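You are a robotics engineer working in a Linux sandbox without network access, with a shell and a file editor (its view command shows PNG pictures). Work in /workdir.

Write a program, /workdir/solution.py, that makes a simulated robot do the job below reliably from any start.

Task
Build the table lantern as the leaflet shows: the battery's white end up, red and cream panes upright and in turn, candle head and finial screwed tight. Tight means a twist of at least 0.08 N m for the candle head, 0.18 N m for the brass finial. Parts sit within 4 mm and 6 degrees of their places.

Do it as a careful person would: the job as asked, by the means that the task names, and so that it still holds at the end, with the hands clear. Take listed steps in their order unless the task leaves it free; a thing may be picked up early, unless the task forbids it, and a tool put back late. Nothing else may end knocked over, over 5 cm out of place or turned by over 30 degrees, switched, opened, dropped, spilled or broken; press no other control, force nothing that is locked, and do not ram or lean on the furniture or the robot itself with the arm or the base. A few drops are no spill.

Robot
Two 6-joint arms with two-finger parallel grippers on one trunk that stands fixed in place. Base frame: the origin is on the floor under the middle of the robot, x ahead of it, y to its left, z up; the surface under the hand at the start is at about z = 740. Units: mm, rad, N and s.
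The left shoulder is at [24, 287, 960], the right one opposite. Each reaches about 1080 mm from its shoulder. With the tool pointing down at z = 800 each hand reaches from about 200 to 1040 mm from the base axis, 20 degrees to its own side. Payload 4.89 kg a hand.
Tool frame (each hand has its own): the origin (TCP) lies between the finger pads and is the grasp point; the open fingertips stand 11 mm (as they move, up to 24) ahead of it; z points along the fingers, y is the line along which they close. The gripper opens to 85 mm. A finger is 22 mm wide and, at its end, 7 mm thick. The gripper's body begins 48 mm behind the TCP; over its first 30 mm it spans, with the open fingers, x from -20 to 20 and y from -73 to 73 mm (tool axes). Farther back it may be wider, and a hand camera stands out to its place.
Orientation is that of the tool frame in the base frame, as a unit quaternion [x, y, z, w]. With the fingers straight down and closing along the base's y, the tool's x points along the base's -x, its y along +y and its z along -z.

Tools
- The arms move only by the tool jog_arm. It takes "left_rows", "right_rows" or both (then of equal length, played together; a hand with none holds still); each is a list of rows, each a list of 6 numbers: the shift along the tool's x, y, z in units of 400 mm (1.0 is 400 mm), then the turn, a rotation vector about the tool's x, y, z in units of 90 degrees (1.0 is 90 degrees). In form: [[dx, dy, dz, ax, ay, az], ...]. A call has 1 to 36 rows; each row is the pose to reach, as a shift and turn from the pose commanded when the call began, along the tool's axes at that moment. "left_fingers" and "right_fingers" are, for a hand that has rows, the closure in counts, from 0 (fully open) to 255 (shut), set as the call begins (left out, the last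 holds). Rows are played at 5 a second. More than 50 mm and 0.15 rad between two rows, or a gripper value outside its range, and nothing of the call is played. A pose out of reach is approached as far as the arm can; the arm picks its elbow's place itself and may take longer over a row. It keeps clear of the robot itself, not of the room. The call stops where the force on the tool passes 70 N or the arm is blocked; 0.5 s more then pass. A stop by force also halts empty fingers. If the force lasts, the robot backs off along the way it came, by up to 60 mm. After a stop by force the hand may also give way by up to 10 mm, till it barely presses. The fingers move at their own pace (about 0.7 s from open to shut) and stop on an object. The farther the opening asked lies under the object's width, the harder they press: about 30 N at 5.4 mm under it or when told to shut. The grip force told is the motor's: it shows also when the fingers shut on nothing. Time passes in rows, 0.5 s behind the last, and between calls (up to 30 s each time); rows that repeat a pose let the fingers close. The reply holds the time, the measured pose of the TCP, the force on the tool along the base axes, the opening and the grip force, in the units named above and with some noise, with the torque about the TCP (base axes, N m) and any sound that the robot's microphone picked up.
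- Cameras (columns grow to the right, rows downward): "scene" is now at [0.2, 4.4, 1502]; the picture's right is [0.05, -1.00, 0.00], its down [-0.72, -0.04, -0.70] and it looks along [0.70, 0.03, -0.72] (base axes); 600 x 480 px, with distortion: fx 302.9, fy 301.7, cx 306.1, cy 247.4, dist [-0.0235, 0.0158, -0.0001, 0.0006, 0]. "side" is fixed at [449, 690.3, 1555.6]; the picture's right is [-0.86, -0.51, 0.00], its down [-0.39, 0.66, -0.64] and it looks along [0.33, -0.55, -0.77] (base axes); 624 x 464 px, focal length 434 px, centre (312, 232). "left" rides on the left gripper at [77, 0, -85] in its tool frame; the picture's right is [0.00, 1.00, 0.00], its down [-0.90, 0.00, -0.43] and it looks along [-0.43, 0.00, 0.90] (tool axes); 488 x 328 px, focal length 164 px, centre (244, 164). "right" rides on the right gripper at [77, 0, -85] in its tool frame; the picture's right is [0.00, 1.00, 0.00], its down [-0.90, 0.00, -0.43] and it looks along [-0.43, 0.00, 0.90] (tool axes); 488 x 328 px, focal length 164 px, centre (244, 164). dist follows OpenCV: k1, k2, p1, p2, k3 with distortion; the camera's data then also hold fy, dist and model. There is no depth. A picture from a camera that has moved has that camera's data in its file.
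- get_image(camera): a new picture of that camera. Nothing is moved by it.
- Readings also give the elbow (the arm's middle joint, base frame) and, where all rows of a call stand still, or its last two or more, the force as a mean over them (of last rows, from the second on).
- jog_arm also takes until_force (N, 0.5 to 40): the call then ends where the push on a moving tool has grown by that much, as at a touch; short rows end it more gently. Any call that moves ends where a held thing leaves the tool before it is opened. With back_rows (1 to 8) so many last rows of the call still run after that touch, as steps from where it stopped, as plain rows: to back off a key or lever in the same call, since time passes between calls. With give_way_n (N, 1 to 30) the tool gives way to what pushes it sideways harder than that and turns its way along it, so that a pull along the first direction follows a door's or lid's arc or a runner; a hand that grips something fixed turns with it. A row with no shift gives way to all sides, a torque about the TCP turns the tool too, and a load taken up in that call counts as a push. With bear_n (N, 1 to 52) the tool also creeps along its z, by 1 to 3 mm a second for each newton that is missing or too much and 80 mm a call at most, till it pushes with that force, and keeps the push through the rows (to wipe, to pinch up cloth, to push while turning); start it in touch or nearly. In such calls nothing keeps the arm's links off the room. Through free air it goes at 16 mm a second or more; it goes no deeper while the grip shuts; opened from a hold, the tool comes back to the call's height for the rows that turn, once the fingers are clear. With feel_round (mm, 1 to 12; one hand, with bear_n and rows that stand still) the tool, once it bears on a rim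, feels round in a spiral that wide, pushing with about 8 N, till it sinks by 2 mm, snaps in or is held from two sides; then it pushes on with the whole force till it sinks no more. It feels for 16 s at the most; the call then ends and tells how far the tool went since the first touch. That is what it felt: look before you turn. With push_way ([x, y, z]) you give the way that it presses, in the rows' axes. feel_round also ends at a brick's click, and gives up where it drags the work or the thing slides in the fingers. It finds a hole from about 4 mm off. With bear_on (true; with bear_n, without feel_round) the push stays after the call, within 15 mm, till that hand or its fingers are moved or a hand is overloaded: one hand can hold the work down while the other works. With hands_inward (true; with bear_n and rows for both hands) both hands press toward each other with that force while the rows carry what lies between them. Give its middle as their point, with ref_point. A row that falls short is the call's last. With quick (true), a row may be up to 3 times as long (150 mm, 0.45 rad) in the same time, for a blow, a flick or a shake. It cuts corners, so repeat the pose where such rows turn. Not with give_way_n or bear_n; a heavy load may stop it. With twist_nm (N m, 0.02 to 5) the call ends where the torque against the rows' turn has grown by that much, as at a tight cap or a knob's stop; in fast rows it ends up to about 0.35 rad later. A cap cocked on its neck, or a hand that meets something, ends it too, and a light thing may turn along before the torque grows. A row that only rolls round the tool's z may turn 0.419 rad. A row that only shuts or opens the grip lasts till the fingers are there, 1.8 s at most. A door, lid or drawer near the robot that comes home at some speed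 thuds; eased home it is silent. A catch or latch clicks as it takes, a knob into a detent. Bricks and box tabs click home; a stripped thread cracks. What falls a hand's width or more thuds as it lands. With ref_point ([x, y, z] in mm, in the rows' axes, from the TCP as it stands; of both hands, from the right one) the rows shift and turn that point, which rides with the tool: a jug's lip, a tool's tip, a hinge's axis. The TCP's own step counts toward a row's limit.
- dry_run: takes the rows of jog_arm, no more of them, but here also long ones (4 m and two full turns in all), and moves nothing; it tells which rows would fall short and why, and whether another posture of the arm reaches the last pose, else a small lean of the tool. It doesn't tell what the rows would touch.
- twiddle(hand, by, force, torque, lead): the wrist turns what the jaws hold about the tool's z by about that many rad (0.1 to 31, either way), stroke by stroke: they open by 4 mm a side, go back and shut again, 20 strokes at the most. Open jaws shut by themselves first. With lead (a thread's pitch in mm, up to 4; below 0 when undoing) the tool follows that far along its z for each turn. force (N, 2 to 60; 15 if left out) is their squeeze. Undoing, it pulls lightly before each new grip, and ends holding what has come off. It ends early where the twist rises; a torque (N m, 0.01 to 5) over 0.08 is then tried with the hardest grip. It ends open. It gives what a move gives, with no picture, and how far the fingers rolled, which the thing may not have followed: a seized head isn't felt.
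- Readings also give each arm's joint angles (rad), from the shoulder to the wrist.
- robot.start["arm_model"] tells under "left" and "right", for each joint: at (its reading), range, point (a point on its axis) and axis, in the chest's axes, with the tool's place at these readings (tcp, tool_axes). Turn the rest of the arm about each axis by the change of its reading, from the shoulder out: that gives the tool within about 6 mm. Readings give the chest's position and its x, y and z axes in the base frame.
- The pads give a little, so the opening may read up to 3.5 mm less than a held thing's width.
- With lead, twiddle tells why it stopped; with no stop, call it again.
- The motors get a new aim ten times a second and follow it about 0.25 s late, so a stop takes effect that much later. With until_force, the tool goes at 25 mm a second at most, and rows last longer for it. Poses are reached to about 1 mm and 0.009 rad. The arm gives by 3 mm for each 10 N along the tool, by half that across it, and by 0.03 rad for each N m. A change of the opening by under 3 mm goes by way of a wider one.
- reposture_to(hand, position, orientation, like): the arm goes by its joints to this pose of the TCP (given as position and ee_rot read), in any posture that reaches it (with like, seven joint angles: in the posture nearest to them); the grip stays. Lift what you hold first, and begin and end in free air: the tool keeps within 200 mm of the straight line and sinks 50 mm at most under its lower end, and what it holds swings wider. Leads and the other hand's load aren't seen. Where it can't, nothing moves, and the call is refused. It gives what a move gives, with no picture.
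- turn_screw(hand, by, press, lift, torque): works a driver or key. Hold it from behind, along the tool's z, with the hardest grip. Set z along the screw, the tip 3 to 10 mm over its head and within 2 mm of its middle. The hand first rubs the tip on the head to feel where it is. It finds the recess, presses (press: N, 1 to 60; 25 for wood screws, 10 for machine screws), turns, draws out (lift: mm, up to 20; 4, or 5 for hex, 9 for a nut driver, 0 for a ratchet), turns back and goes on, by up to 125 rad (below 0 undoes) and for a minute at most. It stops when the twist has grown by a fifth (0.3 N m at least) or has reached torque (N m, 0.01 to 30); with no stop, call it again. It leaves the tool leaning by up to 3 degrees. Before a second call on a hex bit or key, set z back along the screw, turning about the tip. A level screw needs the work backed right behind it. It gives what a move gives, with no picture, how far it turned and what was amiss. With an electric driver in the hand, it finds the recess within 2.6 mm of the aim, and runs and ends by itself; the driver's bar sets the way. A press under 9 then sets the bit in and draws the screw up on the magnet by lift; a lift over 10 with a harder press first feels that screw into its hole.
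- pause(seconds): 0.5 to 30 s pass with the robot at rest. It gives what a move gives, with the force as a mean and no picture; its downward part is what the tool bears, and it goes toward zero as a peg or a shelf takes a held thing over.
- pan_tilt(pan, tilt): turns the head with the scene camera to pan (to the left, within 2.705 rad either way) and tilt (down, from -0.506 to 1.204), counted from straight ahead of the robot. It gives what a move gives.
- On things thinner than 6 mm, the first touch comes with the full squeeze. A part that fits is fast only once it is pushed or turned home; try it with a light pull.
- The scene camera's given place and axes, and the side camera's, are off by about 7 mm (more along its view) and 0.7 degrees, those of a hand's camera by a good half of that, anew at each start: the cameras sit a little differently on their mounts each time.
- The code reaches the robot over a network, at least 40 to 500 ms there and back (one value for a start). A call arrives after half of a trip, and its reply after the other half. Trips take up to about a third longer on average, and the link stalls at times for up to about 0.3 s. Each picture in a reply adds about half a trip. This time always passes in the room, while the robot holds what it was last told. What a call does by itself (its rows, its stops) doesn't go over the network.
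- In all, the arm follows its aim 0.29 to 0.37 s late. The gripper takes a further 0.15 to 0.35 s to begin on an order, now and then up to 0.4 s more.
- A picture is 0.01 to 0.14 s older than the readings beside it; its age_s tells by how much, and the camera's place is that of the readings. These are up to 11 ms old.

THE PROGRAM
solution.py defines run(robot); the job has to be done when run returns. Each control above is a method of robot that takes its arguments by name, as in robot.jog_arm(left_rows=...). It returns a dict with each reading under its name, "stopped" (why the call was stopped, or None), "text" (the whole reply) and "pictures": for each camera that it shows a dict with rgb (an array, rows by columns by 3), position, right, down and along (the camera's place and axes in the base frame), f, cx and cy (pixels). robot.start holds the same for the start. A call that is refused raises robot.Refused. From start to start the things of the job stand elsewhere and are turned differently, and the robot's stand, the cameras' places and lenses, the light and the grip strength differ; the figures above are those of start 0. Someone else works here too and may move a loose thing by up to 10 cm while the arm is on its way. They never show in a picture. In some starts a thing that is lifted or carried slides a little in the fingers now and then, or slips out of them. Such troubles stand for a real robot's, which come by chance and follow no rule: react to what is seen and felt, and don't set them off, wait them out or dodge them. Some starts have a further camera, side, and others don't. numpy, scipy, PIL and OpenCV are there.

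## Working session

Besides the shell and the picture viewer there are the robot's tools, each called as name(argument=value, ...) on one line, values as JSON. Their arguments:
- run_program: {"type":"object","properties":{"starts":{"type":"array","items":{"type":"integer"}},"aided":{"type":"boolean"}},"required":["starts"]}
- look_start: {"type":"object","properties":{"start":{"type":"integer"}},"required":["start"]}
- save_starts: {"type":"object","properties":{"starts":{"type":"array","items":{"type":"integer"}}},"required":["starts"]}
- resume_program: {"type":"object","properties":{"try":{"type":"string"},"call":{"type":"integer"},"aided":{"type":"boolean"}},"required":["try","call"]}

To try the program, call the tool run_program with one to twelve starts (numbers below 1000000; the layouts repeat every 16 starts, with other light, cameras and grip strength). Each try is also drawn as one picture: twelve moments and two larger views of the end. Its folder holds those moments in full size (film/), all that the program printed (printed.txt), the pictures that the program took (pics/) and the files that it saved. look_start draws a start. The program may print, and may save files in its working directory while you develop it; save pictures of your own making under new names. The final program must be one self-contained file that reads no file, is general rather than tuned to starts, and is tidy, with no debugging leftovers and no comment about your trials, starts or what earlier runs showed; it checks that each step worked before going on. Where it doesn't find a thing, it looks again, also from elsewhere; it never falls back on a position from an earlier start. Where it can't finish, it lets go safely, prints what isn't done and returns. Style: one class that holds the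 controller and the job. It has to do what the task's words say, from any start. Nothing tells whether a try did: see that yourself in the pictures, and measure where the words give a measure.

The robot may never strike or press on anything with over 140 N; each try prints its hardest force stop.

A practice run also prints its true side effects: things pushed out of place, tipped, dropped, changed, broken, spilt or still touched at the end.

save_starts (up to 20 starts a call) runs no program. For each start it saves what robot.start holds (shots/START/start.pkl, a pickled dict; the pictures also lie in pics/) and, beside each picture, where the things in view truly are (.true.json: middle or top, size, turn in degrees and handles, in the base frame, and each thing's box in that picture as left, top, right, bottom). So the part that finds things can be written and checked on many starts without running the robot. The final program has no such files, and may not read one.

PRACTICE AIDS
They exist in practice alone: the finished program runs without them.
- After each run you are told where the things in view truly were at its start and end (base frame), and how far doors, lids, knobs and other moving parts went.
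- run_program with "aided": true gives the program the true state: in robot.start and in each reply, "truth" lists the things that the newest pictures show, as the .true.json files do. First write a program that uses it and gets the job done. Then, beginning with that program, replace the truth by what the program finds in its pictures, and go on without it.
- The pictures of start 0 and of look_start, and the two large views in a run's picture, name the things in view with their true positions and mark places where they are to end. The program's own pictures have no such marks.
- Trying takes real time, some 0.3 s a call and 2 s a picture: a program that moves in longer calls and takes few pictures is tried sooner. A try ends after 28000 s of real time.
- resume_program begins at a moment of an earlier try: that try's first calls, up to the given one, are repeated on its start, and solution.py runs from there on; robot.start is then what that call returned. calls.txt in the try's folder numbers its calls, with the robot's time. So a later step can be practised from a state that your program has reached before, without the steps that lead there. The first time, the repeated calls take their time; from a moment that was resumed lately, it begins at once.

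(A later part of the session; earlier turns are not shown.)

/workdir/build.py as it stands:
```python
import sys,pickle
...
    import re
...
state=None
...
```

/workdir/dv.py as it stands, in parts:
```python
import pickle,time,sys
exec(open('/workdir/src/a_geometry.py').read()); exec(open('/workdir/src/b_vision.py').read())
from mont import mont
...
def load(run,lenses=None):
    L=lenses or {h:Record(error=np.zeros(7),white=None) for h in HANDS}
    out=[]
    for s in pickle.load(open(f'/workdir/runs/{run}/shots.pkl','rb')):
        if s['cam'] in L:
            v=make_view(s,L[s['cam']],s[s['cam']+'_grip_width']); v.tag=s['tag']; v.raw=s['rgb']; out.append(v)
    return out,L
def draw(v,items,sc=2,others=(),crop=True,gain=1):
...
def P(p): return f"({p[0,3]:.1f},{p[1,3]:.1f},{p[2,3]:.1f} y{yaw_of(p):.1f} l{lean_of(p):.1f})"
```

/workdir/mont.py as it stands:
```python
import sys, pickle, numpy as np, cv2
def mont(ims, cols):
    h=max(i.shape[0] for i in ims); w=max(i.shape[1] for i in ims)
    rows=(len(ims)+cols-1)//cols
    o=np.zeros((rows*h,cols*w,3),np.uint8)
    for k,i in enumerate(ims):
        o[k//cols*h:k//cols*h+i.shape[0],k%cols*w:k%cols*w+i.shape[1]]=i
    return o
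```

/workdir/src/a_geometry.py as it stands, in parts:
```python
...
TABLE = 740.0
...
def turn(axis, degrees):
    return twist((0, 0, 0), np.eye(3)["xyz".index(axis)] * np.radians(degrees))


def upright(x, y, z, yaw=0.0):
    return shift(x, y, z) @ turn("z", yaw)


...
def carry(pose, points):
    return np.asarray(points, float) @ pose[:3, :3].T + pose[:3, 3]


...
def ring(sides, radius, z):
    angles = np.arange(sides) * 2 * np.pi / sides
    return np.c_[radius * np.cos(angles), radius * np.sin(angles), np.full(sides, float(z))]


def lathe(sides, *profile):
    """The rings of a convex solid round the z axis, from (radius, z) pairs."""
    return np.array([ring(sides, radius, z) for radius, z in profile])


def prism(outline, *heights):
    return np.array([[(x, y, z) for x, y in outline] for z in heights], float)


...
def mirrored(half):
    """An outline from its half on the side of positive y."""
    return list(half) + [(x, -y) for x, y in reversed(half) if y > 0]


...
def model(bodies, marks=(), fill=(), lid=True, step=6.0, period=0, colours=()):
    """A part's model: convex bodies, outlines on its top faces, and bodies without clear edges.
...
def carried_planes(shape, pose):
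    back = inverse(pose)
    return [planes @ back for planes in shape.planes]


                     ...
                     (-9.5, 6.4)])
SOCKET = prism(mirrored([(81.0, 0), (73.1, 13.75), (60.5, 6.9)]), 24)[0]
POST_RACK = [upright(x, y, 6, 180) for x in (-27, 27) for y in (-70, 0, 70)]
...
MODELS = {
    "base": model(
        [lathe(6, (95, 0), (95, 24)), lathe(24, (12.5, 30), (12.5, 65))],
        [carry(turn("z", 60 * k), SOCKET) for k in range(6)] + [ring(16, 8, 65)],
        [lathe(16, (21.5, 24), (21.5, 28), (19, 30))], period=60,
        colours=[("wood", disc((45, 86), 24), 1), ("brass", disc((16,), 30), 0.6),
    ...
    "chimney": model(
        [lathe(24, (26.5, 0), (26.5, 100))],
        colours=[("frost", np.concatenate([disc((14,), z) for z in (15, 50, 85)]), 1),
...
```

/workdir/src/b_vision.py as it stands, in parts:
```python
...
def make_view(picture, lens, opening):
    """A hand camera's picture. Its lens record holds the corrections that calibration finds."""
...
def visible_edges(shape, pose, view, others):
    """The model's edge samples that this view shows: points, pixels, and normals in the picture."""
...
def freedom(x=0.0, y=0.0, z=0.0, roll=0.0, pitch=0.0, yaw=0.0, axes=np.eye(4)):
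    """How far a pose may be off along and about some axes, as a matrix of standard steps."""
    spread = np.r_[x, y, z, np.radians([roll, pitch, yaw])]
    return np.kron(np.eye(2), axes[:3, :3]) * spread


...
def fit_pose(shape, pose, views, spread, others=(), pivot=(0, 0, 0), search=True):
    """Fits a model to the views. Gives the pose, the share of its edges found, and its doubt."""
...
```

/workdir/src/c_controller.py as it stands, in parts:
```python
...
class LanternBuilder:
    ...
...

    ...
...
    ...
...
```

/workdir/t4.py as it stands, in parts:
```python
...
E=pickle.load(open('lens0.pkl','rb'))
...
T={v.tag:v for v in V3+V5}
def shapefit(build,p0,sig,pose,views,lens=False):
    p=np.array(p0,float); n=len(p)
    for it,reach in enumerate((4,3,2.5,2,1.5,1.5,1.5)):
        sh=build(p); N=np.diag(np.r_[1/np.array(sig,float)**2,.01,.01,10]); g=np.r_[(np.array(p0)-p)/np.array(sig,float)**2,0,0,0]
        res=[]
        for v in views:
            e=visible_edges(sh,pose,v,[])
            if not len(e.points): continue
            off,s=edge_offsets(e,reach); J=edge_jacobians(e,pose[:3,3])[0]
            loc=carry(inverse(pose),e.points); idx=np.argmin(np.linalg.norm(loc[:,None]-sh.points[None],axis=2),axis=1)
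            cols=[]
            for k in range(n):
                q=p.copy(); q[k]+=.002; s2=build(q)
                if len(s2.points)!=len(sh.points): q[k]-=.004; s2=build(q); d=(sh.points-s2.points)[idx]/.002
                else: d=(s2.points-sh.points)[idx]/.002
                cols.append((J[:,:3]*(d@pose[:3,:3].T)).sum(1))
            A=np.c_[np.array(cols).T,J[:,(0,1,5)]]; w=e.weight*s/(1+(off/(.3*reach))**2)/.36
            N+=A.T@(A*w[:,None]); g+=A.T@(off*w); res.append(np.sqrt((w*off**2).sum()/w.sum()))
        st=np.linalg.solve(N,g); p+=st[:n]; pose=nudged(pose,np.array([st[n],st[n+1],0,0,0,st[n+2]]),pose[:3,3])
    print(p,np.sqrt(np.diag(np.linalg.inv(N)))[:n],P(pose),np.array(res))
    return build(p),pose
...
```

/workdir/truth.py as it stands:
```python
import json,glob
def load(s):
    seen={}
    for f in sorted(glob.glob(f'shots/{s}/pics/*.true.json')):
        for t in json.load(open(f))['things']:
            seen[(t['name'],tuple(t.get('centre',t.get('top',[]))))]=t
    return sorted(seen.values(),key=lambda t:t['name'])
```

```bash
            poses += straight_way(hand, poses[-1], goal, step)
        stopped = self.play(hand, poses[1:] + poses[-1:])
        if stopped:
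            raise RuntimeError(f"the {hand} arm was stopped: {stopped}")

    def settle(self, hand, goal, tip=(0, 0, 0), tolerance=0.35):
        """Corrects the tool's pose until a point that rides with it is where the goal puts it."""
        self.glide(hand, goal, step=20)
        for _ in range(6):
            tool = self.tool(hand)
            miss, lean = carry(goal, tip) - carry(tool, tip), rotvec_of(goal @ inverse(tool))
            if np.hypot(*miss[:2]) < tolerance and abs(miss[2]) < 1 and np.linalg.norm(lean) < 0.008:
                break
            self.aim[hand] = tool
            self.play(hand, [nudged(tool, np.r_[miss, lean * (np.linalg.norm(lean) > 0.005)],
                                    carry(tool, tip))])
        self.aim[hand] = self.tool(hand)

    def lower(self, hand, depth, force, step=2.5):
        """Goes straight down by depth, or less if it meets this force. Tells whether it did."""
        count = max(1, int(np.ceil(depth / step)))
        poses = [shift(z=-depth * (k + 1) / count) @ self.aim[hand] for k in range(count)]
        return bool(self.play(hand, poses, until_force=force))

    def set_jaws(self, hand, opening):
        counts = int(np.clip(round(255 * (1 - opening / 85.5)), 0, 255))
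        self.play(hand, [self.aim[hand]] * 2, **{hand + "_fingers": counts})

    def room(self, hand, pose, opening, solids):
        """The distance from the hand, the wrist and what is held to the solids, at this pose."""
        points, room = hand_skin(int(np.ceil(opening / 2) * 2))
        if self.held and self.held.hand == hand:
            skin = carry(self.held.pose, MODELS[self.held.part.kind].skin)
            points, room = np.r_[points, skin], np.r_[room, np.full(len(skin), 2)]
        return clearance(np.r_[carry(pose, points), posture(hand, pose).joints],
                         np.r_[room, 65, 65, 65], solids)

    def travel(self, hand, goal):
        """Goes up, across and down to the goal, by the lowest way that is well clear."""
        other = HANDS[hand == "left"]
        if np.linalg.norm(self.aim[other][:3, 3] - PARKED[other][:3, 3]) > 20:
            self.cross(other, PARKED[other])
        self.cross(hand, goal)

    def cross(self, hand, goal):
        start, opening = self.aim[hand], self.opening(hand)
        loaded = self.held and self.held.hand == hand
        solids = self.obstacles()
        wanted = min(25, *(self.room(hand, pose, opening, solids) - 3 for pose in (start, goal)))
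        lowest = max(start[2, 3], goal[2, 3])
        if not loaded and np.linalg.norm((goal - start)[:2, 3]) > 30:
            lowest = max(lowest, SAFE_HEIGHT + 25)
        best = None
        for height in lowest + np.array([0, 15, 30, 60, 90, 120, 160, 200, 250]):
            tops = [within_reach(hand, shift(z=height - pose[2, 3]) @ pose) for pose in (start, goal)]
            legs = zip([start, *tops], [*tops, goal])
            room = min(self.room(hand, pose, opening, solids)
                       for leg in legs for pose in straight_way(hand, *leg, 30))
            if best is None or room > best[0]:
                best = room, tops
            if room >= wanted:
                break
        if best[0] < min(wanted, 3):
            raise RuntimeError(f"the {hand} arm finds no clear way")
        self.glide(hand, *best[1], goal, step=30 if loaded else 45)

    # ------------------------------------------------------------ what is where

    def members(self, frame):
        return [part for part in self.parts.values() if part.frame is frame]

    def shape_of(self, frame):
        return assembly(MODELS[frame.kind], [(MODELS[part.kind], inverse(frame.pose) @ part.pose)
                                             for part in self.members(frame)])

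    def set_pose(self, frame, pose):
        for part in self.members(frame):
            part.pose = pose @ inverse(frame.pose) @ part.pose
        frame.pose = pose

    def others(self, *left_out):
        return [part for part in self.parts.values()
                if not any(one is part or one is part.frame for one in left_out)]

    def obstacles(self, *left_out, with_held=False):
        left_out += (self.held.part,) if self.held and not with_held else ()
        return [planes for part in self.others(*left_out)
                for planes in carried_planes(MODELS[part.kind], part.pose)]

    # ------------------------------------------------------------ looking

    def look(self, hand):
        picture = self.robot.get_image(camera=hand)["pictures"][hand]
        view = make_view(picture, self.lenses[hand], self.opening(hand))
        if self.held and self.held.hand == hand:
            self.set_pose(self.held.part, view.tool @ self.held.pose)
        return view

    def survey(self, offset=(0, 0)):
        """Looks over the whole table from high up, with both hands."""
        stations = [("left", 600, 600, 12), ("left", 730, 400, 5), ("left", 600, 120, 12),
                    ("right", 620, -300, 12), ("right", 650, -20, 8)]
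        self.overview = []
        for hand, x, y, tilt in stations:
            pose = shift(x + offset[0], y + offset[1], 1110) @ downward(0, tilt)
            self.travel(hand, within_reach(hand, pose))
            self.overview.append(self.look(hand))
        self.bare = bare_table(self.overview)

    def candidates(self, part, views, near=None):
        """Places on the table at which the views may show the part, the likeliest first."""
        shape, others = self.shape_of(part), self.others(part)
        solids = self.obstacles(part, with_held=True)
        table = depth_inside(ndimage.binary_fill_holes(self.bare))

        def allowed(places):
            free = on_grid(table, places) > (-10 if shape.radius < 50 else -220)
            if near is not None:
                free &= np.linalg.norm(places - near, axis=1) < 160
            for planes in solids:
                free &= ((places + (0, 0, 5)) @ planes[:, :3].T + planes[:, 3]).max(axis=1) \
                    > min(shape.radius / 2, 20)
            return free

        corners = [carry(other.pose, solid) for other in others for solid in MODELS[other.kind].solids]
        masked = [without(view, corners) for view in views] if shape.radius < 50 else views
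        found = []
        for colour, pose in colour_candidates(shape, masked, allowed, 5 if shape.radius < 50 else 1):
            fit = fit_pose(shape, pose, views, freedom(8, 8, yaw=3 * bool(shape.period)), solids)
            self.note("  candidate", part.kind, round(colour, 2), fit)
            if colour > 0.15 and fit.support > 0.35:
                found.append((colour + fit.support, fit.pose))
        return [pose for _, pose in sorted(found, key=lambda entry: -entry[0])]

    def track(self, part, views, spread=3.0):
        """Measures a part on the table anew. Tells whether the views show it where it was."""
        shape, solids = self.shape_of(part), self.obstacles(part, with_held=True)
        fit = fit_pose(shape, part.pose, views,
                       freedom(spread, spread, yaw=spread / 2 * bool(shape.period)), solids)
        corners = [carry(other.pose, solid) for other in self.others(part)
                   for solid in MODELS[other.kind].solids] if shape.radius < 50 else []
        colour = colour_score(MODELS[part.kind], fit.pose[None, :3, 3], fit.pose,
                              [without(view, corners) for view in views])[0]
        self.note("  track", part.kind, round(colour, 2), fit, fit.pose[:2, 3] - part.pose[:2, 3])
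        if fit.support > 0.4:
            self.set_pose(part, fit.pose)
        return fit.support > 0.4

    def viewpoint(self, hand, target, height, yaw, tilt=0):
        """A pose from which the hand looks along its fingers at the target; None if there is none."""
        pose = shift(*target) @ downward(yaw, tilt) @ shift(z=-height)
        fits = posture(hand, pose).spare > 0 and abs(posture(hand, pose).roll) < 168
        return pose if fits and self.room(hand, pose, self.opening(hand), self.obstacles()) > 20 else None

    def look_closely(self, part):
        """Looks at a part from above, with the hand that reaches it best."""
        hand = min(HANDS, key=lambda hand: np.linalg.norm(part.pose[:3, 3] - SHOULDERS[hand]))
        target = carry(part.pose, (0, 0, self.shape_of(part).height / 2))
        solids, best = self.obstacles(part), None
        heading = posture(hand, shift(*target) @ downward()).heading
        for yaw in heading + np.array([0, 40, -40, 80, -80, 120, -120, 160, -160]):
            pose = within_reach(hand, shift(*target[:2], SAFE_HEIGHT + 25) @ downward(yaw))
            eye, skin = carry(pose, CAMERA_MOUNT[:3, 3]), carry(part.pose, MODELS[part.kind].skin)
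            shown = 1 - np.mean(np.any([hidden(skin, eye, planes, 0) for planes in solids], axis=0))
            score = shown - abs(yaw - heading) / 2000 + min(self.room(hand, pose, 85, solids) - 20, 0)
            if best is None or score > best[0]:
                best = score, pose
        self.travel(hand, best[1])
        return self.look(hand)

    def find(self, kind):
        """Finds a part in the overview, looking again from elsewhere if need be."""
        part = self.parts.setdefault(kind, Record(kind=kind, pose=upright(0, 0, 0), frame=None))
        if kind in RACKS and not self.members(part):
            member, seats = RACKS[kind]
            for number, seat in enumerate(seats):
                self.parts[f"{member} {number}"] = Record(kind=member, pose=part.pose @ seat, frame=part)
        for offset in (None, (110, -90), (-60, 80), (60, 150)):
            if offset:
                self.survey(offset)
            for pose in self.candidates(part, self.overview)[:3]:
                self.set_pose(part, pose)
                if MODELS[kind].radius > 50 or self.track(part, [self.look_closely(part)], 5):
                    return part
        raise RuntimeError(f"the {kind} was not found")

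    def calibrate_camera(self, hand):
        """Corrects a hand camera's mounting errors from views of the base all round."""
        base, views = self.parts["base"], []
        heading = posture(hand, base.pose @ downward()).heading
        self.set_jaws(hand, 85)
        for yaw, height, tilt in ((0, 230, 0), (-75, 200, 0), (-155, 190, 0), (-90, 110, 0),
                                  (0, 95, 0), (0, 130, 30), (85, 110, 0), (160, 130, 0), (80, 220, 0)):
            poses = (self.viewpoint(hand, base.pose[:3, 3] + (0, 0, 10), height + more, heading + yaw,
                                    tilt + lean) for lean in (0, 15, 30) for more in (0, 40, 80))
            pose = next((pose for pose in poses if pose is not None), None)
            if pose is not None:
                self.travel(hand, pose)
                views.append(self.look(hand))
                self.track(base, views[-1:], 4)
        solids = self.obstacles(base)
        self.set_pose(base, calibrate(self.shape_of(base), base.pose, views, solids))
        self.note("calibrated", hand, len(views), self.lenses[hand].error * (1, 1, 1, 1e3, 1e3, 1e3, 100))
        for view in views:
            self.note("   ", fit_pose(self.shape_of(base), base.pose, [view], freedom(1, 1, yaw=1), solids))

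    # ------------------------------------------------------------ picking up

    def comfort(self, hand, pose, opening, solids, rise):
        """What a pose costs in reach, wrist roll and room, with a rise above it; inf if barred."""
        stance, raised = posture(hand, pose), posture(hand, shift(z=rise) @ pose)
        spare = min(stance.spare, raised.spare)
        if spare < 0 or abs(stance.roll) > 168:
            return np.inf
        room = self.room(hand, pose, opening, solids)
        return np.inf if room < 2.5 else (max(0, 25 - spare) + 3 * max(0, 15 - room)
                                          + abs(stance.roll) / 30)

    def turned_seats(self, kind, seat):
        return [seat @ turn("z", yaw) for yaw in np.arange(0, 360, MODELS[kind].period or 15)]

    def plan_grasp(self, part, seat, rise):
        """The hand and the tool's pose on the part that suit both its place and its seat."""
        rule, solids, known = GRIPS[part.kind], self.obstacles(part), {}
        opening = rule.width + rule.spare

        def cost(hand, pose, rise):
            key = hand, pose.round(2).tobytes()
            if key not in known:
                known[key] = self.comfort(hand, pose, opening, solids, rise)
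            return known[key]

        best = np.inf, None, None
        for hand, tilt, yaw in itertools.product(HANDS, rule.tilts, rule.yaws):
            grasp = shift(z=rule.height) @ downward(yaw, tilt) @ shift(z=12 - fingertips(rule.width))
            total = tilt + 8 * (part.kind == "post" and yaw % 180 != 90)
            total += cost(hand, part.pose @ grasp, rule.lift + 5)
            if total < best[0]:
                total += min(cost(hand, pose @ grasp, rise) for pose in self.turned_seats(part.kind, seat))
            if total < best[0]:
                best = total, hand, grasp
                plan = hand, tilt, yaw, round(total)
        if best[1] is None:
            raise RuntimeError(f"no hand can take the {part.kind} to its place")
        self.note("plan", part.kind, plan)
        return best[1:]

    def pick(self, part, seat, rise):
        rule = GRIPS[part.kind]
        hand, grasp = self.plan_grasp(part, seat, rise)
        above = MODELS[part.kind].height + 10 - (rule.height - 12)
        pose = part.pose @ grasp
        high = within_reach(hand, shift(z=max(above + 20, SAFE_HEIGHT + 25 - pose[2, 3])) @ pose)
        self.travel(hand, high)
        self.set_jaws(hand, 85)
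        self.track(part.frame or part, [self.look(hand)], 4)
        self.glide(hand, within_reach(hand, shift(z=above) @ part.pose @ grasp))
        view = self.look(hand)
        if part.frame:
            fit = fit_pose(MODELS[part.kind], part.pose, [view], freedom(1.2, 1.2, 0, 0.7, 0.7, 1.5),
                           self.obstacles(part))
            self.note("  in rack", fit, fit.pose[:3, 3] - part.pose[:3, 3])
            part.pose = fit.pose
        else:
            self.track(part, [view], 2)
        pose = part.pose @ grasp
        self.set_jaws(hand, rule.width + rule.spare)
        self.settle(hand, within_reach(hand, shift(z=above) @ pose), tolerance=1.0)
        self.aim[hand] = self.tool(hand)
        if self.play(hand, straight_way(hand, self.aim[hand], pose, 4), until_force=8):
            raise RuntimeError(f"the fingers met something at the {part.kind}")
        self.settle(hand, pose, tolerance=0.5)
        self.set_jaws(hand, 0)
        self.note("  gripped", self.opening(hand), self.readings[hand + "_gripper_force"], self.force(hand))
        if not rule.width - 3.5 < self.opening(hand) < rule.width + 3:
            raise RuntimeError(f"the {part.kind} was missed")
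        part.frame = None
        self.held = Record(part=part, hand=hand, pose=inverse(grasp), width=self.opening(hand))
        self.glide(hand, shift(z=rule.lift) @ self.aim[hand], step=8)
        self.note("  lifted", self.opening(hand), self.force(hand))
        self.measure_held(self.look(hand))

    def measure_held(self, view):
        held = self.held
        shape, pose = MODELS[held.part.kind], view.tool @ held.pose
        pinch = (0, 0, GRIPS[held.part.kind].height)
        spread = freedom(0.7, 0.3, 1.0, 0.3, 1.0, 0.5 * bool(shape.period), axes=view.tool)
        fit = fit_pose(shape, pose, [view], spread, self.obstacles(), pinch)
        change = inverse(view.tool) @ fit.pose
        self.note("  in hand", fit, "pinch", carry(change, pinch) - carry(held.pose, pinch), "foot",
                  change[:3, 3] - held.pose[:3, 3], np.degrees(rotvec_of(change @ inverse(held.pose))))
        if fit.support > 0.4:
            held.pose = change
            self.set_pose(held.part, fit.pose)
        return fit.support > 0.4

    # ------------------------------------------------------------ setting down

    def best_seat(self, seat, rise):
        """Of the seat's like turns, the one that suits the hand as it holds the part."""
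        held, rule = self.held, GRIPS[self.held.part.kind]
        solids, self.held = self.obstacles(), None
        seats = self.turned_seats(held.part.kind, seat)
        costs = [self.comfort(held.hand, pose @ inverse(held.pose), rule.width + rule.spare, solids, rise)
                 + abs(wrap(yaw_of(pose) - yaw_of(held.part.pose))) / 60 for pose in seats]
        self.held = held
        return seats[int(np.argmin(costs))]

    def release(self, frame=None):
        part, hand = self.held.part, self.held.hand
        rule, self.held = GRIPS[part.kind], None
        part.frame = frame
        self.set_jaws(hand, rule.width + rule.spare)
        above = self.shape_of(part).height + 20 - (rule.height - 12)
        self.glide(hand, shift(z=above) @ self.aim[hand], step=12)
        return hand

    def put_down(self, place):
        hand = self.held.hand
        place = self.best_seat(place, 12)
        self.travel(hand, shift(z=12) @ place @ inverse(self.held.pose))
        self.measure_held(self.look(hand))
        self.settle(hand, shift(z=5) @ place @ inverse(self.held.pose), tolerance=1.5)
        touched = self.lower(hand, 14, 4, step=1.5)
        part = self.held.part
        self.note("  put down", touched, part.pose[:3, 3], self.force(hand))
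        self.release()
        self.set_pose(part, upright(*part.pose[:2, 3], TABLE, yaw_of(part.pose)))
        self.track(part, [self.look(hand)], 3)

    # ------------------------------------------------------------ the site

    def free_table(self, movable):
        """For each cell, its distance from the table's rim and from all but the movable parts."""
        free = self.bare.copy()
        for part in self.parts.values():
            near = np.linalg.norm(GRID[..., :2] - part.pose[:2, 3], axis=-1)
            if any(part is one for one in movable):
                free |= (near < MODELS[part.kind].radius + 15) & self.table_top()
        for part in self.others(*movable):
            outline = carry(part.pose, MODELS[part.kind].skin)[:, :2]
            sides = ConvexHull(outline).equations
            free &= (GRID[..., :2] @ sides[:, :2].T + sides[:, 2]).max(axis=-1) > 0
        return depth_inside(free)

    def table_top(self):
        rim = np.median([GRID[column.argmax(), 0, 0] for column in self.bare.T if column.any()])
        return GRID[..., 0] >= rim

    def make_site(self):
        """Clears a place that both arms reach well, and stands the base there."""
        base = self.parts["base"]
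        needs = {"battery": 125, "candle head": 132, "chimney": 140, "finial": 158, "roof": 210}
        loose = [self.parts[kind] for kind in needs]
        away = lambda place: np.linalg.norm(GRID[..., :2] - place[:2], axis=-1)
        left, right = (away(SHOULDERS[hand]) for hand in HANDS)
        cost = (1.5 * np.maximum(left - 750, 0) + 0.8 * np.maximum(right - 775, 0)
                + 0.02 * away(base.pose[:3, 3]) + 15 * (away(base.pose[:3, 3]) > 4))
        for part in loose:
            cost += (away(part.pose[:3, 3]) < needs[part.kind]) * (70 if part.kind == "roof" else 25)
        cost += 5 * np.maximum(108 - self.free_table([base, *loose]), 0)
        cost += 5 * np.maximum(200 - away(self.parts["crown"].pose[:3, 3]), 0)
        site = GRID.reshape(-1, 3)[cost.argmin()]
        self.note("site", site, cost.min(), on_grid(left, site), on_grid(right, site))
        for part in loose:
            if np.linalg.norm(part.pose[:2, 3] - site[:2]) < needs[part.kind]:
                room = self.free_table([part]) - MODELS[part.kind].radius
                cost = (away(part.pose[:3, 3]) + 8 * np.maximum(45 - room, 0) + 50 * np.maximum(10 - room, 0)
                        + 20 * np.maximum(needs[part.kind] + 20 - away(site), 0)
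                        + 5 * np.maximum(np.minimum(left, right) - 800, 0))
                place = upright(*GRID.reshape(-1, 3)[cost.argmin()], yaw_of(part.pose))
                self.note("park", part.kind, place[:3, 3], cost.min())
                self.vacate(part)
                self.pick(part, place, 12)
                self.put_down(place)
        if np.linalg.norm(base.pose[:2, 3] - site[:2]) > 4:
            toward = site - SHOULDERS["right"]
            place = upright(*site, np.degrees(np.arctan2(toward[1], toward[0])))
            self.vacate(base)
            self.pick(base, place, 12)
            self.put_down(place)

    def vacate(self, part):
        near = np.linalg.norm(GRID[..., :2] - part.pose[:2, 3], axis=-1)
        self.bare |= (near < MODELS[part.kind].radius + 15) & self.table_top()

    def prepare(self):
        for hand in HANDS:
            self.glide(hand, shift(z=max(1120 - self.aim[hand][2, 3], 0)) @ self.aim[hand])
        self.survey()
        for kind in ("base", "leaflet", "post rack", "pane rack", "crown", "roof"):
            self.find(kind)
        for kind in ("chimney", "candle head", "finial", "battery"):
            self.find(kind)
        self.calibrate_camera("left")
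E
cat > src/dev.py <<'E'


import pickle, base64, zlib, traceback, time
np.set_printoptions(suppress=True, linewidth=200, precision=2)


def P(p):
    return f"({p[0,3]:.1f},{p[1,3]:.1f},{p[2,3]:.1f} y{yaw_of(p):.1f} l{lean_of(p):.1f})"


class Dev(LanternBuilder):
    def __init__(self, robot):
        self.calls = 0; self.shots = []; self.marks = {}
        LanternBuilder.__init__(self, robot)

    def note(self, *words):
        print(f"[{self.calls}]", *[(f"{P(w.pose)} s{w.support:.2f} n{w.seen:.0f}" if isinstance(w, Record) else w) for w in words])

    def call(self, control, **arguments):
        self.calls += 1
        reply = LanternBuilder.call(self, control, **arguments)
        extra = [l for l in reply['text'].split('\n') if l.strip() and not l.startswith(('left_', 'right_', 'time_s', 'chest', 'head pan', 'left joints', 'right joints', 'truth'))]
        if reply.get('stopped') or control != 'jog_arm' or any('sound' in l.lower() or 'heard' in l.lower() for l in extra):
            self.note('    <', control, reply.get('stopped'), '|', ' | '.join(extra)[:500])
        return reply

    def look(self, hand):
        self.calls += 1
        view = LanternBuilder.look(self, hand)
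        self.shots.append(dict(call=self.calls, hand=hand, told=view.told, f=view.f, centre=view.centre, opening=self.opening(hand),
                               error=self.lenses[hand].error.copy(), white=self.lenses[hand].white,
                               held=self.held and (self.name(self.held.part), self.held.hand, self.held.pose.copy()),
                               parts={n: (p.kind, p.pose.copy(), p.frame and self.name(p.frame)) for n, p in self.parts.items()}))
        return view

    def name(self, part):
        return next(n for n, p in self.parts.items() if p is part)

    def mark(self, tag):
        state = {k: v for k, v in vars(self).items() if k not in ('robot', 'readings', 'shots', 'marks', 'overview')}
        self.marks[tag] = (self.calls, base64.b64encode(zlib.compress(pickle.dumps(state))).decode())
        self.note('MARK', tag, 't', self.readings['time_s'])

    def restore(self, blob):
        vars(self).update(pickle.loads(zlib.decompress(base64.b64decode(blob))))
        self.overview = []

    def dump(self):
        pickle.dump(dict(shots=self.shots, marks=self.marks), open('log.pkl', 'wb'))


def run(robot):
    b = Dev(robot)
    if STATE:
        b.restore(STATE)
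    try:
        script(b)
    except Exception:
        print(traceback.format_exc())
    b.dump()
E
cat > build.py <<'E'
import sys,pickle
# usage: build.py script.py [run mark]
src=''.join(open(f'src/{n}.py').read() for n in ('a_geometry','b_vision','c_controller'))
if sys.argv[1]=='final':
    import re
    open('solution.py','w').write(src+open('src/run.py').read()); sys.exit()
state=None
if len(sys.argv)>2:
    call,state=pickle.load(open(f'runs/{sys.argv[2]}/log.pkl','rb'))['marks'][sys.argv[3]]; print('resume at call',call)
open('solution.py','w').write(src+open('src/dev.py').read()+f'\n\nSTATE = {state!r}\n\n\n'+open(sys.argv[1]).read())
E
cat > s1.py <<'E'
def script(b):
    b.prepare(); b.mark('found')
    b.make_site(); b.mark('site')
    b.calibrate_camera('right'); b.calibrate_camera('left')
    b.set_jaws('left', 85); b.mark('cal')
E
python3 build.py s1.py && cat > t6.py <<'E'
exec(open('solution.py').read())
import dv
class R: start=pickle.load(open('shots/0/start.pkl','rb'))
for h in HANDS:
    b=Dev(R); p=posture(h,b.tool(h)); print(p, R.start[h+'_joint angles'])
w=straight_way('left',shift(600,300,900)@downward(150),shift(700,200,950)@downward(-160,20),45)
print(len(w),[round(posture('left',p).roll) for p in w], max(np.linalg.norm(rotvec_of(inverse(p)@q)) for p,q in zip(w,w[1:])))
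print(len(hand_skin(40)[0]))
for s in range(16,24):
    b=Dev(R); b.note=lambda *a:None
    b.overview,b.lenses=dv.load(f'007_start{s}'); b.bare=bare_table(b.overview)
    b.look_closely=lambda p:None; b.track=lambda *a:True
    t0=time.time()
    for kind in ("base", "leaflet", "post rack", "pane rack", "crown", "roof","chimney", "candle head", "finial", "battery"): b.find(kind)
    print(s,[(k,b.parts[k].pose[:2,3].round().tolist()) for k in ("chimney", "candle head", "finial", "battery")],round(time.time()-t0))
    b.note=lambda *a:print('   ',*a)
    def pick(part,place,rise): b.plan_grasp(part,place,rise); b.set_pose(part,place)
    b.pick=pick; b.put_down=lambda p:None
    b.make_site()
E
python3 t6.py
```

```text
namespace(spare=np.float64(228.23410464643575), heading=np.float64(-14.955435538092473), roll=np.float64(14.955435538092473), joints=array([[ 539.2 ,  153.3 , 1330.2 ],
       [ 442.59,  179.11, 1330.2 ],
       [ 477.17,  308.57, 1330.2 ]])) [0.26, 0.101, 0.0, 1.604, 1.705, 1.571, 0.26]
namespace(spare=np.float64(226.94643455825098), heading=np.float64(-2.9604128332448685), roll=np.float64(2.9604128332448685), joints=array([[ 651.3 , -316.4 , 1259.3 ],
       [ 551.43, -311.24, 1259.3 ],
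       [ 544.51, -445.06, 1259.3 ]])) [-0.052, 0.26, 0.0, 1.597, 1.859, 1.571, -0.052]
44 [146, 142, 135, 128, 121, 114, 107, 100, 93, 86, 79, 72, 65, 58, 51, 43, 36, 28, 21, 14, 6, -2, -9, -17, -25, -32, -40, -48, -55, -63, -71, -79, -86, -94, -101, -109, -116, -123, -130, -137, -144, -150, -155, -157] 0.12908937221551886
3716
16 [('chimney', [617.0, 113.0]), ('candle head', [622.0, 267.0]), ('finial', [638.0, 200.0]), ('battery', [992.0, 463.0])] 37
    site [665. -20. 740.] 20.28176777603393 748.0808779804494 725.275809606249
    plan base ('left', 0, 0, 1)
17 [('chimney', [597.0, -132.0]), ('candle head', [822.0, 72.0]), ('finial', [519.0, 96.0]), ('battery', [752.0, 430.0])] 41
    site [670.  45. 740.] 15.10842077998856 716.0481827363295 767.0234676983489
    plan base ('right', 0, 45, 0)
18 [('chimney', [695.0, 232.0]), ('candle head', [771.0, -58.0]), ('finial', [678.0, 117.0]), ('battery', [592.0, 181.0])] 38
    site [690.  50. 740.] 52.2268918203514 730.6161783043132 786.0025445251434
    park finial [770. 265. 740.] 231.0677264038502
    plan finial ('left', 0, 345, 19)
    plan base ('left', 0, 15, 1)
19 [('chimney', [606.0, -1.0]), ('candle head', [581.0, 472.0]), ('finial', [589.0, 123.0]), ('battery', [843.0, 523.0])] 35
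    site [675.  50. 740.] 67.27581396748957 717.7220910631078 774.0316530995357
    park chimney [550. -50. 740.] 160.13485051452975
    plan chimney ('left', 0, 330, 0)
    park finial [550. 180. 740.] 68.61256740982766
    plan finial ('left', 0, 345, 0)
    plan base ('left', 0, 15, 0)
20 [('chimney', [587.0, 206.0]), ('candle head', [578.0, 320.0]), ('finial', [658.0, 356.0]), ('battery', [913.0, 695.0])] 32
    site [650.  80. 740.] 89.87342378443171 680.9552114493288 773.3692520394122
    park roof [ 685. -190.  740.] 171.71077824507253
    plan roof ('left', 0, 0, 1)
    plan base ('left', 0, 15, 1)
21 [('chimney', [579.0, 342.0]), ('candle head', [644.0, 176.0]), ('finial', [639.0, 262.0]), ('battery', [570.0, 451.0])] 32
    site [640. 115. 740.] 80.52347801746724 655.3052723731131 789.0659034580065
    park candle head [805. 135. 740.] 195.95999010682982
    plan candle head ('left', 0, 345, 1)
    park finial [640. 295. 740.] 111.82369814406317
    plan finial ('left', 0, 0, 25)
    plan base ('left', 0, 15, 1)
22 [('chimney', [652.0, 138.0]), ('candle head', [617.0, 246.0]), ('finial', [630.0, 316.0]), ('battery', [866.0, 648.0])] 37
    site [675. 125. 740.] 81.47513383012164 682.0923691113983 821.7359673277056
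    park chimney [700. 360. 740.] 255.39318290735756
    plan chimney ('left', 0, 345, 0)
    plan base ('left', 0, 0, 1)
23 [('chimney', [641.0, 103.0]), ('candle head', [576.0, 199.0]), ('finial', [638.0, 30.0]), ('battery', [766.0, 593.0])] 39
    site [690.  30. 740.] 67.70744076259088 740.9453421137082 774.2092740338364
    park chimney [660. 190. 740.] 104.21902184133212
    plan chimney ('left', 0, 345, 0)
    park finial [735. 230. 740.] 243.3898430667781
    plan finial ('left', 0, 330, 4)
    plan base ('left', 0, 15, 0)
```

run_program(starts=[0])

```text
start 0: the program ran to its end; ended at 228 s after 68 calls; force stops 0; side effects: none; picture: runs/008_start0/film.png
truly, at the start (base frame, mm): lantern base middle [824.0, 188.0, 772.0], turned 15.0 degrees; lantern post middle [831.0, 492.0, 817.0], turned 179.0 degrees; red lantern pane middle [857.0, 36.0, 808.0], turned -2.0 degrees; lantern post middle [829.0, 422.0, 817.0], turned 179.0 degrees; cream lantern pane middle [853.0, -69.0, 808.0], turned -2.0 degrees; lantern post middle [827.0, 352.0, 817.0], turned 179.0 degrees; red lantern pane middle [856.0, 1.0, 808.0], turned -2.0 degrees; lantern post middle [885.0, 491.0, 817.0], turned 179.0 degrees; cream lantern pane middle [852.0, -104.0, 808.0], turned -2.0 degrees; lantern post middle [883.0, 421.0, 817.0], turned 179.0 degrees; red lantern pane middle [855.0, -34.0, 808.0], turned -2.0 degrees; lantern post middle [881.0, 351.0, 817.0], turned 179.0 degrees; cream lantern pane middle [851.0, -139.0, 808.0], turned -2.0 degrees; blue battery middle [986.0, 448.0, 764.0], turned -65.0 degrees; frosted chimney middle [614.0, 111.0, 790.0], turned 4.0 degrees; lantern crown middle [652.0, 408.0, 779.0], turned -94.0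 degrees
truly, at the end (base frame, mm): lantern base middle [824.0, 188.0, 772.0], turned 15.0 degrees; lantern post middle [831.0, 492.0, 817.0], turned 179.0 degrees; red lantern pane middle [857.0, 36.0, 808.0], turned -2.0 degrees; lantern post middle [829.0, 422.0, 817.0], turned 179.0 degrees; cream lantern pane middle [853.0, -69.0, 808.0], turned -2.0 degrees; lantern post middle [827.0, 352.0, 817.0], turned 179.0 degrees; red lantern pane middle [856.0, 1.0, 808.0], turned -2.0 degrees; lantern post middle [885.0, 491.0, 817.0], turned 179.0 degrees; cream lantern pane middle [852.0, -104.0, 808.0], turned -2.0 degrees; lantern post middle [883.0, 421.0, 817.0], turned 179.0 degrees; red lantern pane middle [855.0, -34.0, 808.0], turned -2.0 degrees; lantern post middle [881.0, 351.0, 817.0], turned 179.0 degrees; cream lantern pane middle [851.0, -139.0, 808.0], turned -2.0 degrees; blue battery middle [986.0, 448.0, 764.0], turned -65.0 degrees; frosted chimney middle [614.0, 111.0, 790.0], turned 4.0 degrees; lantern crown middle [652.0, 408.0, 779.0], turned -94.0 degrees
,740.0 y-1.0 l0.0) s0.65 n928
[14]   candidate pane rack 0.49 (855.0,-53.2,740.0 y-3.3 l0.0) s0.62 n780
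[14]   candidate crown 0.83 (652.5,408.2,740.0 y25.6 l0.0) s0.73 n372
[14]   candidate roof 0.93 (656.1,-247.7,740.0 y-14.4 l0.0) s0.74 n335
[14]   candidate chimney 0.61 (614.4,106.3,740.0 y-0.0 l0.0) s0.53 n188
[14]   candidate chimney 0.36 (814.4,273.0,740.0 y-0.0 l0.0) s0.35 n127
[14]   candidate chimney 0.31 (799.5,-36.4,740.0 y-0.0 l0.0) s0.30 n145
[14]   candidate chimney 0.27 (1184.2,-198.5,740.0 y-0.0 l0.0) s0.15 n42
[14]   candidate chimney 0.24 (1180.3,-260.3,740.0 y-0.0 l0.0) s0.17 n60
[18]   track chimney 0.65 (612.7,115.1,740.0 y-0.0 l0.0) s0.40 n38 [-1.71  8.76]
[20]   track chimney 0.14 (810.6,281.5,740.0 y-0.0 l0.0) s0.20 n36 [-3.79  8.49]
[31]   candidate chimney 0.44 (614.1,111.0,740.0 y-0.0 l0.0) s0.68 n110
[31]   candidate chimney 0.28 (1200.5,550.9,740.0 y-0.0 l0.0) s0.19 n64
[31]   candidate chimney 0.28 (806.7,-49.3,740.0 y-0.0 l0.0) s0.26 n126
[31]   candidate chimney 0.28 (1188.2,334.6,740.0 y-0.0 l0.0) s0.26 n45
[31]   candidate chimney 0.27 (1196.6,-146.0,740.0 y-0.0 l0.0) s0.27 n33
[35]   track chimney 0.67 (612.6,115.4,740.0 y-0.0 l0.0) s0.37 n39 [-1.42  4.44]
[47]   candidate chimney 0.75 (614.0,106.5,740.0 y-0.0 l0.0) s0.54 n165
[47]   candidate chimney 0.33 (1175.1,-158.4,740.0 y-0.0 l0.0) s0.18 n28
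[47]   candidate chimney 0.3 (807.0,276.1,740.0 y-0.0 l0.0) s0.28 n114
[47]   candidate chimney 0.34 (430.8,644.6,740.0 y-0.0 l0.0) s0.15 n47
[47]   candidate chimney 0.26 (781.4,-44.3,740.0 y-0.0 l0.0) s0.28 n133
[51]   track chimney 0.66 (616.9,107.6,740.0 y-0.0 l0.0) s0.35 n39 [2.93 1.1 ]
[63]   candidate chimney 0.5 (615.4,106.7,740.0 y-0.0 l0.0) s0.57 n119
[63]   candidate chimney 0.39 (803.5,-50.7,740.0 y-0.0 l0.0) s0.33 n92
[63]   candidate chimney 0.38 (1185.7,-350.1,740.0 y-0.0 l0.0) s0.12 n33
[63]   candidate chimney 0.32 (515.9,235.8,740.0 y-0.0 l0.0) s0.29 n38
[63]   candidate chimney 0.28 (1197.9,441.6,740.0 y-0.0 l0.0) s0.14 n52
[68]   track chimney 0.64 (612.6,115.5,740.0 y-0.0 l0.0) s0.36 n38 [-2.83  8.85]
Traceback (most recent call last):
  File "solution.py", line 1171, in run
    script(b)
    ~~~~~~^^^
  File "solution.py", line 1181, in script
    b.prepare(); b.mark('found')
    ~~~~~~~~~^^
  File "solution.py", line 1113, in prepare
    self.find(kind)
    ~~~~~~~~~^^^^^^
  File "solution.py", line 904, in find
    raise RuntimeError(f"the {kind} was not found")
RuntimeError: the chimney was not found
```

```bash
cd /workdir && ls runs/008_start0/pics | head -12; head -20 runs/008_start0/calls.txt | cut -c1-150; cat >> dv.py <<'E'
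exec(open('/workdir/src/c_controller.py').read())
import glob,os
def shots(run):
    run=glob.glob(f'/workdir/runs/{run}*')[0]
    S=pickle.load(open(run+'/log.pkl','rb'))['shots']; out={}
    files=sorted([f for f in glob.glob(run+'/pics/*.png') if f.endswith(('left.png','right.png'))],key=lambda f:int(os.path.basename(f).split('_')[0]))[-len(S):]
    for s,f in zip(S,files):
        out[s['call']]=(s,f)
    return out
def getview(S,call,error=None):
    s,f=S[call]; rgb=cv2.imread(f)[:,:,::-1]; t=s['told']
    v=make_view(dict(rgb=rgb,right=t[:3,0],down=t[:3,1],along=t[:3,2],position=t[:3,3],f=s['f'],cx=s['centre'][0]+.5,cy=s['centre'][1]+.5),Record(error=s['error'] if error is None else error,white=s['white']),s['opening'])
    v.raw=rgb; v.tag=str(call); v.parts=s['parts']; v.held=s['held']; v.hand=s['hand']
    return v
def solids(v,*but): return [pl for n,(k,p,f) in v.parts.items() if n not in but and f not in but for pl in carried_planes(MODELS[k],p)]
def fitto(im,n): 
    k=n/max(im.shape[:2]); return cv2.resize(im,None,fx=k,fy=k,interpolation=cv2.INTER_AREA if k<1 else cv2.INTER_CUBIC)
E
cat > t7.py <<'E'
from dv import *
S=shots('008'); print(list(S))
ims=[]
for c in (18,35,51):
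    v=getview(S,c); p=v.parts['chimney'][1]
    f=fit_pose(MODELS['chimney'],p,[v],freedom(5,5),solids(v,'chimney')); print(P(f.pose),f.support,P(v.tool))
    ims+=[fitto(draw(v,[('chimney',f.pose)],4),450),fitto(draw(v,[('chimney',upright(614,111,740))],4),450)]
cv2.imwrite('v/a.png',mont(ims,6))
E
python3 t7.py
```

```text
000_left.json
000_left.png
000_right.json
000_right.png
000_scene.json
000_scene.png
000_side.json
000_side.png
006_left.json
006_left.png
009_left.json
009_left.png
1 1.4 s jog_arm
2 3.7 s jog_arm
3 7.6 s jog_arm
4 11.9 s jog_arm
5 12.4 s get_image
6 16.0 s jog_arm
7 16.6 s get_image
8 20.4 s jog_arm
9 20.9 s get_image
10 25.5 s jog_arm
11 29.4 s jog_arm
12 29.8 s get_image
13 33.6 s jog_arm
14 34.1 s get_image
15 64.9 s jog_arm
16 70.7 s jog_arm
17 72.3 s jog_arm
18 72.8 s get_image
19 77.1 s jog_arm
20 77.6 s get_image
[5, 7, 9, 12, 14, 18, 20, 22, 24, 26, 29, 31, 35, 38, 40, 42, 45, 47, 51, 54, 56, 58, 61, 63, 68]
(612.7,115.1,740.0 y-0.0 l0.0) 0.3974821272061305 (613.7,105.6,941.0 y-17.1 l179.9)
(612.6,115.4,740.0 y-0.0 l0.0) 0.3655551297315167 (612.9,111.2,941.7 y-17.0 l179.9)
(616.9,107.6,740.0 y-0.0 l0.0) 0.35256665821916244 (613.7,107.9,941.8 y-17.1 l179.7)
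```

View /workdir/v/a.png

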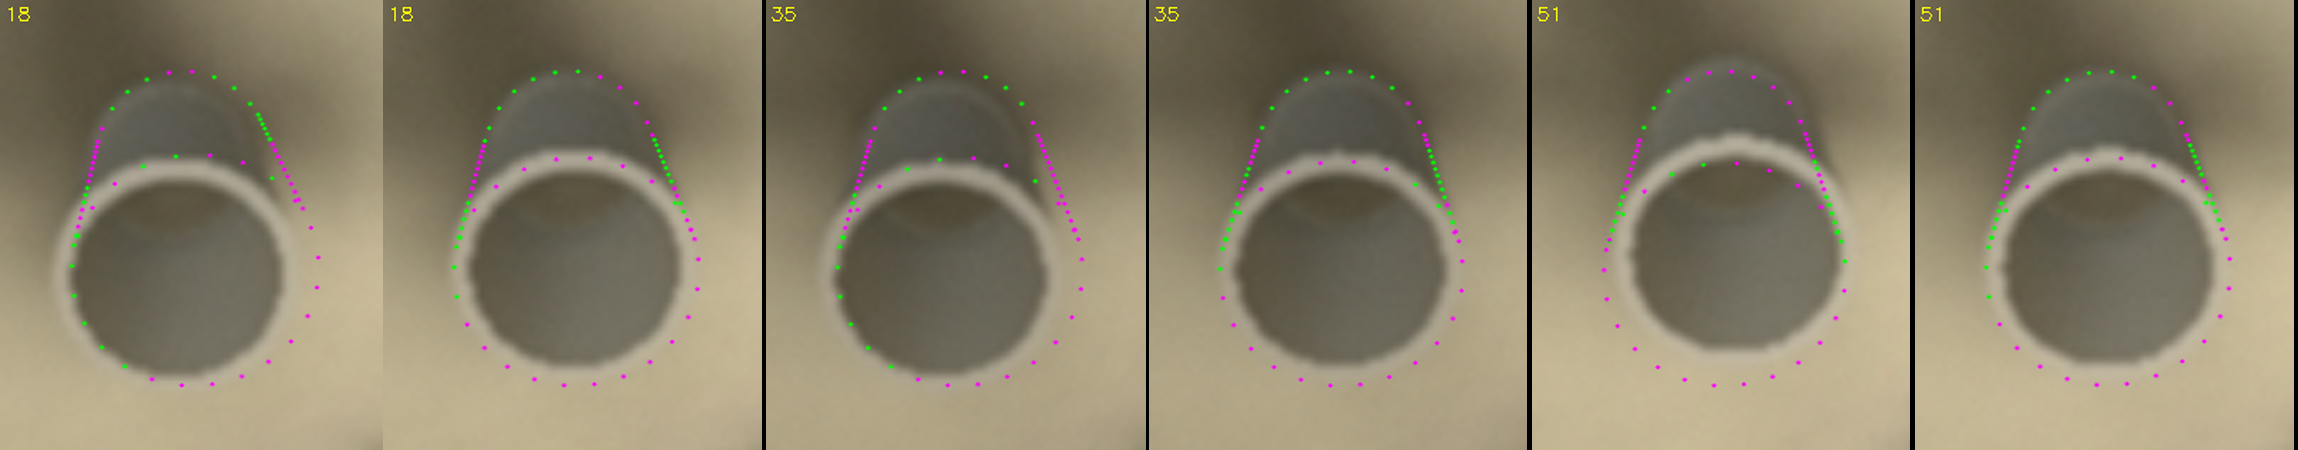

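```bash
cd /workdir && python3 - <<'E'
t=open('t4.py').read()
i=t.index('def shapefit');j=t.index('ims=[]')
f=t[i:j].replace('lens=False','others=None').replace("e=visible_edges(sh,pose,v,[])","e=visible_edges(sh,pose,v,others(v) if others else [])")
open('dv.py','a').write(f)
E
cat > t7.py <<'E'
from dv import *
S=shots('008'); E=pickle.load(open('lens0.pkl','rb'))
V5,L=load('005_start0'); L['left'].error=E['left']
V=[getview(S,c,E['left']) for c in (18,35,51,68)]+[v for v in V5 if v.tag in('chimney_above',)]
shapefit(lambda p:model([lathe(24,(p[0],0),(p[0],p[1]))],[ring(24,p[2],p[1])]),[26.5,100.1,22.7],[.3,1,2],upright(614,111,TABLE),V)
V3,_=load('003_start0',L)
V=[v for v in V5+V3 if v.tag in('candle_above','candle_at','small','small_side')]
shapefit(lambda p:model([lathe(24,(p[0],0),(p[0],p[1]))]),[17,40.1],[1,2],upright(619.3,269,TABLE),V)
V4,_=load('004_start0',L)
V=[v for v in V4 if v.tag.startswith('cal')]
shapefit(lambda p:model([lathe(6, (p[0], 0), (p[0], p[1])), lathe(24, (12.5, 30), (12.5, p[2]))],[carry(turn("z", 60 * k), prism(mirrored([(p[3], 0), (p[4], p[5]), (p[6], p[7])]), p[1])[0]) for k in range(6)] + [ring(16, p[8], p[2])],[lathe(16, (21.5, 24), (21.5, 28), (19, 30))]),[95.01,24.01,65.1,81,73.1,13.75,60.5,6.9,8],[.01,1,1,1,1,1,1,1,1],upright(824.3,188.5,TABLE,15.2),V)
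E
python3 t7.py
```

```text
[26.41 98.99 22.98] [0.13 0.39 0.14] (614.4,111.3,740.0 y-14.5 l0.0) [0.47 0.42 0.44 0.42 0.52]
[16.82 39.82] [0.08 0.2 ] (619.2,268.9,740.0 y-5.1 l0.0) [0.25 0.3  0.29 0.36]
[95.01 23.96 64.6  81.04 73.39 13.95 60.62  6.68  7.85] [0.01 0.08 0.15 0.25 0.22 0.23 0.16 0.29 0.12] (824.3,188.4,740.0 y15.1 l0.0) [0.3  0.31 0.34 0.33 0.32 0.26 0.3  0.28 0.34 0.32]
```

```bash
cd /workdir && python3 - <<'E'
a=open('src/a_geometry.py').read()
a=a.replace('[lathe(24, (26.5, 0), (26.5, 100))],','[lathe(24, (26.5, 0), (26.5, 99.5))], [ring(24, 23, 99.5)],')
a=a.replace('mirrored([(81.0, 0), (73.1, 13.75), (60.5, 6.9)])','mirrored([(81.0, 0), (73.3, 13.9), (60.6, 6.7)])')
open('src/a_geometry.py','w').write(a)
c=open('src/c_controller.py').read()
c=c.replace('''        for kind in ("chimney", "candle head", "finial", "battery"):
            self.find(kind)
        self.calibrate_camera("left")
''','''        self.calibrate_camera("left")
        for kind in ("chimney", "candle head", "finial", "battery"):
            self.find(kind)
''')
open('src/c_controller.py','w').write(c)
E
python3 build.py s1.py
```

```text
(no output)
```

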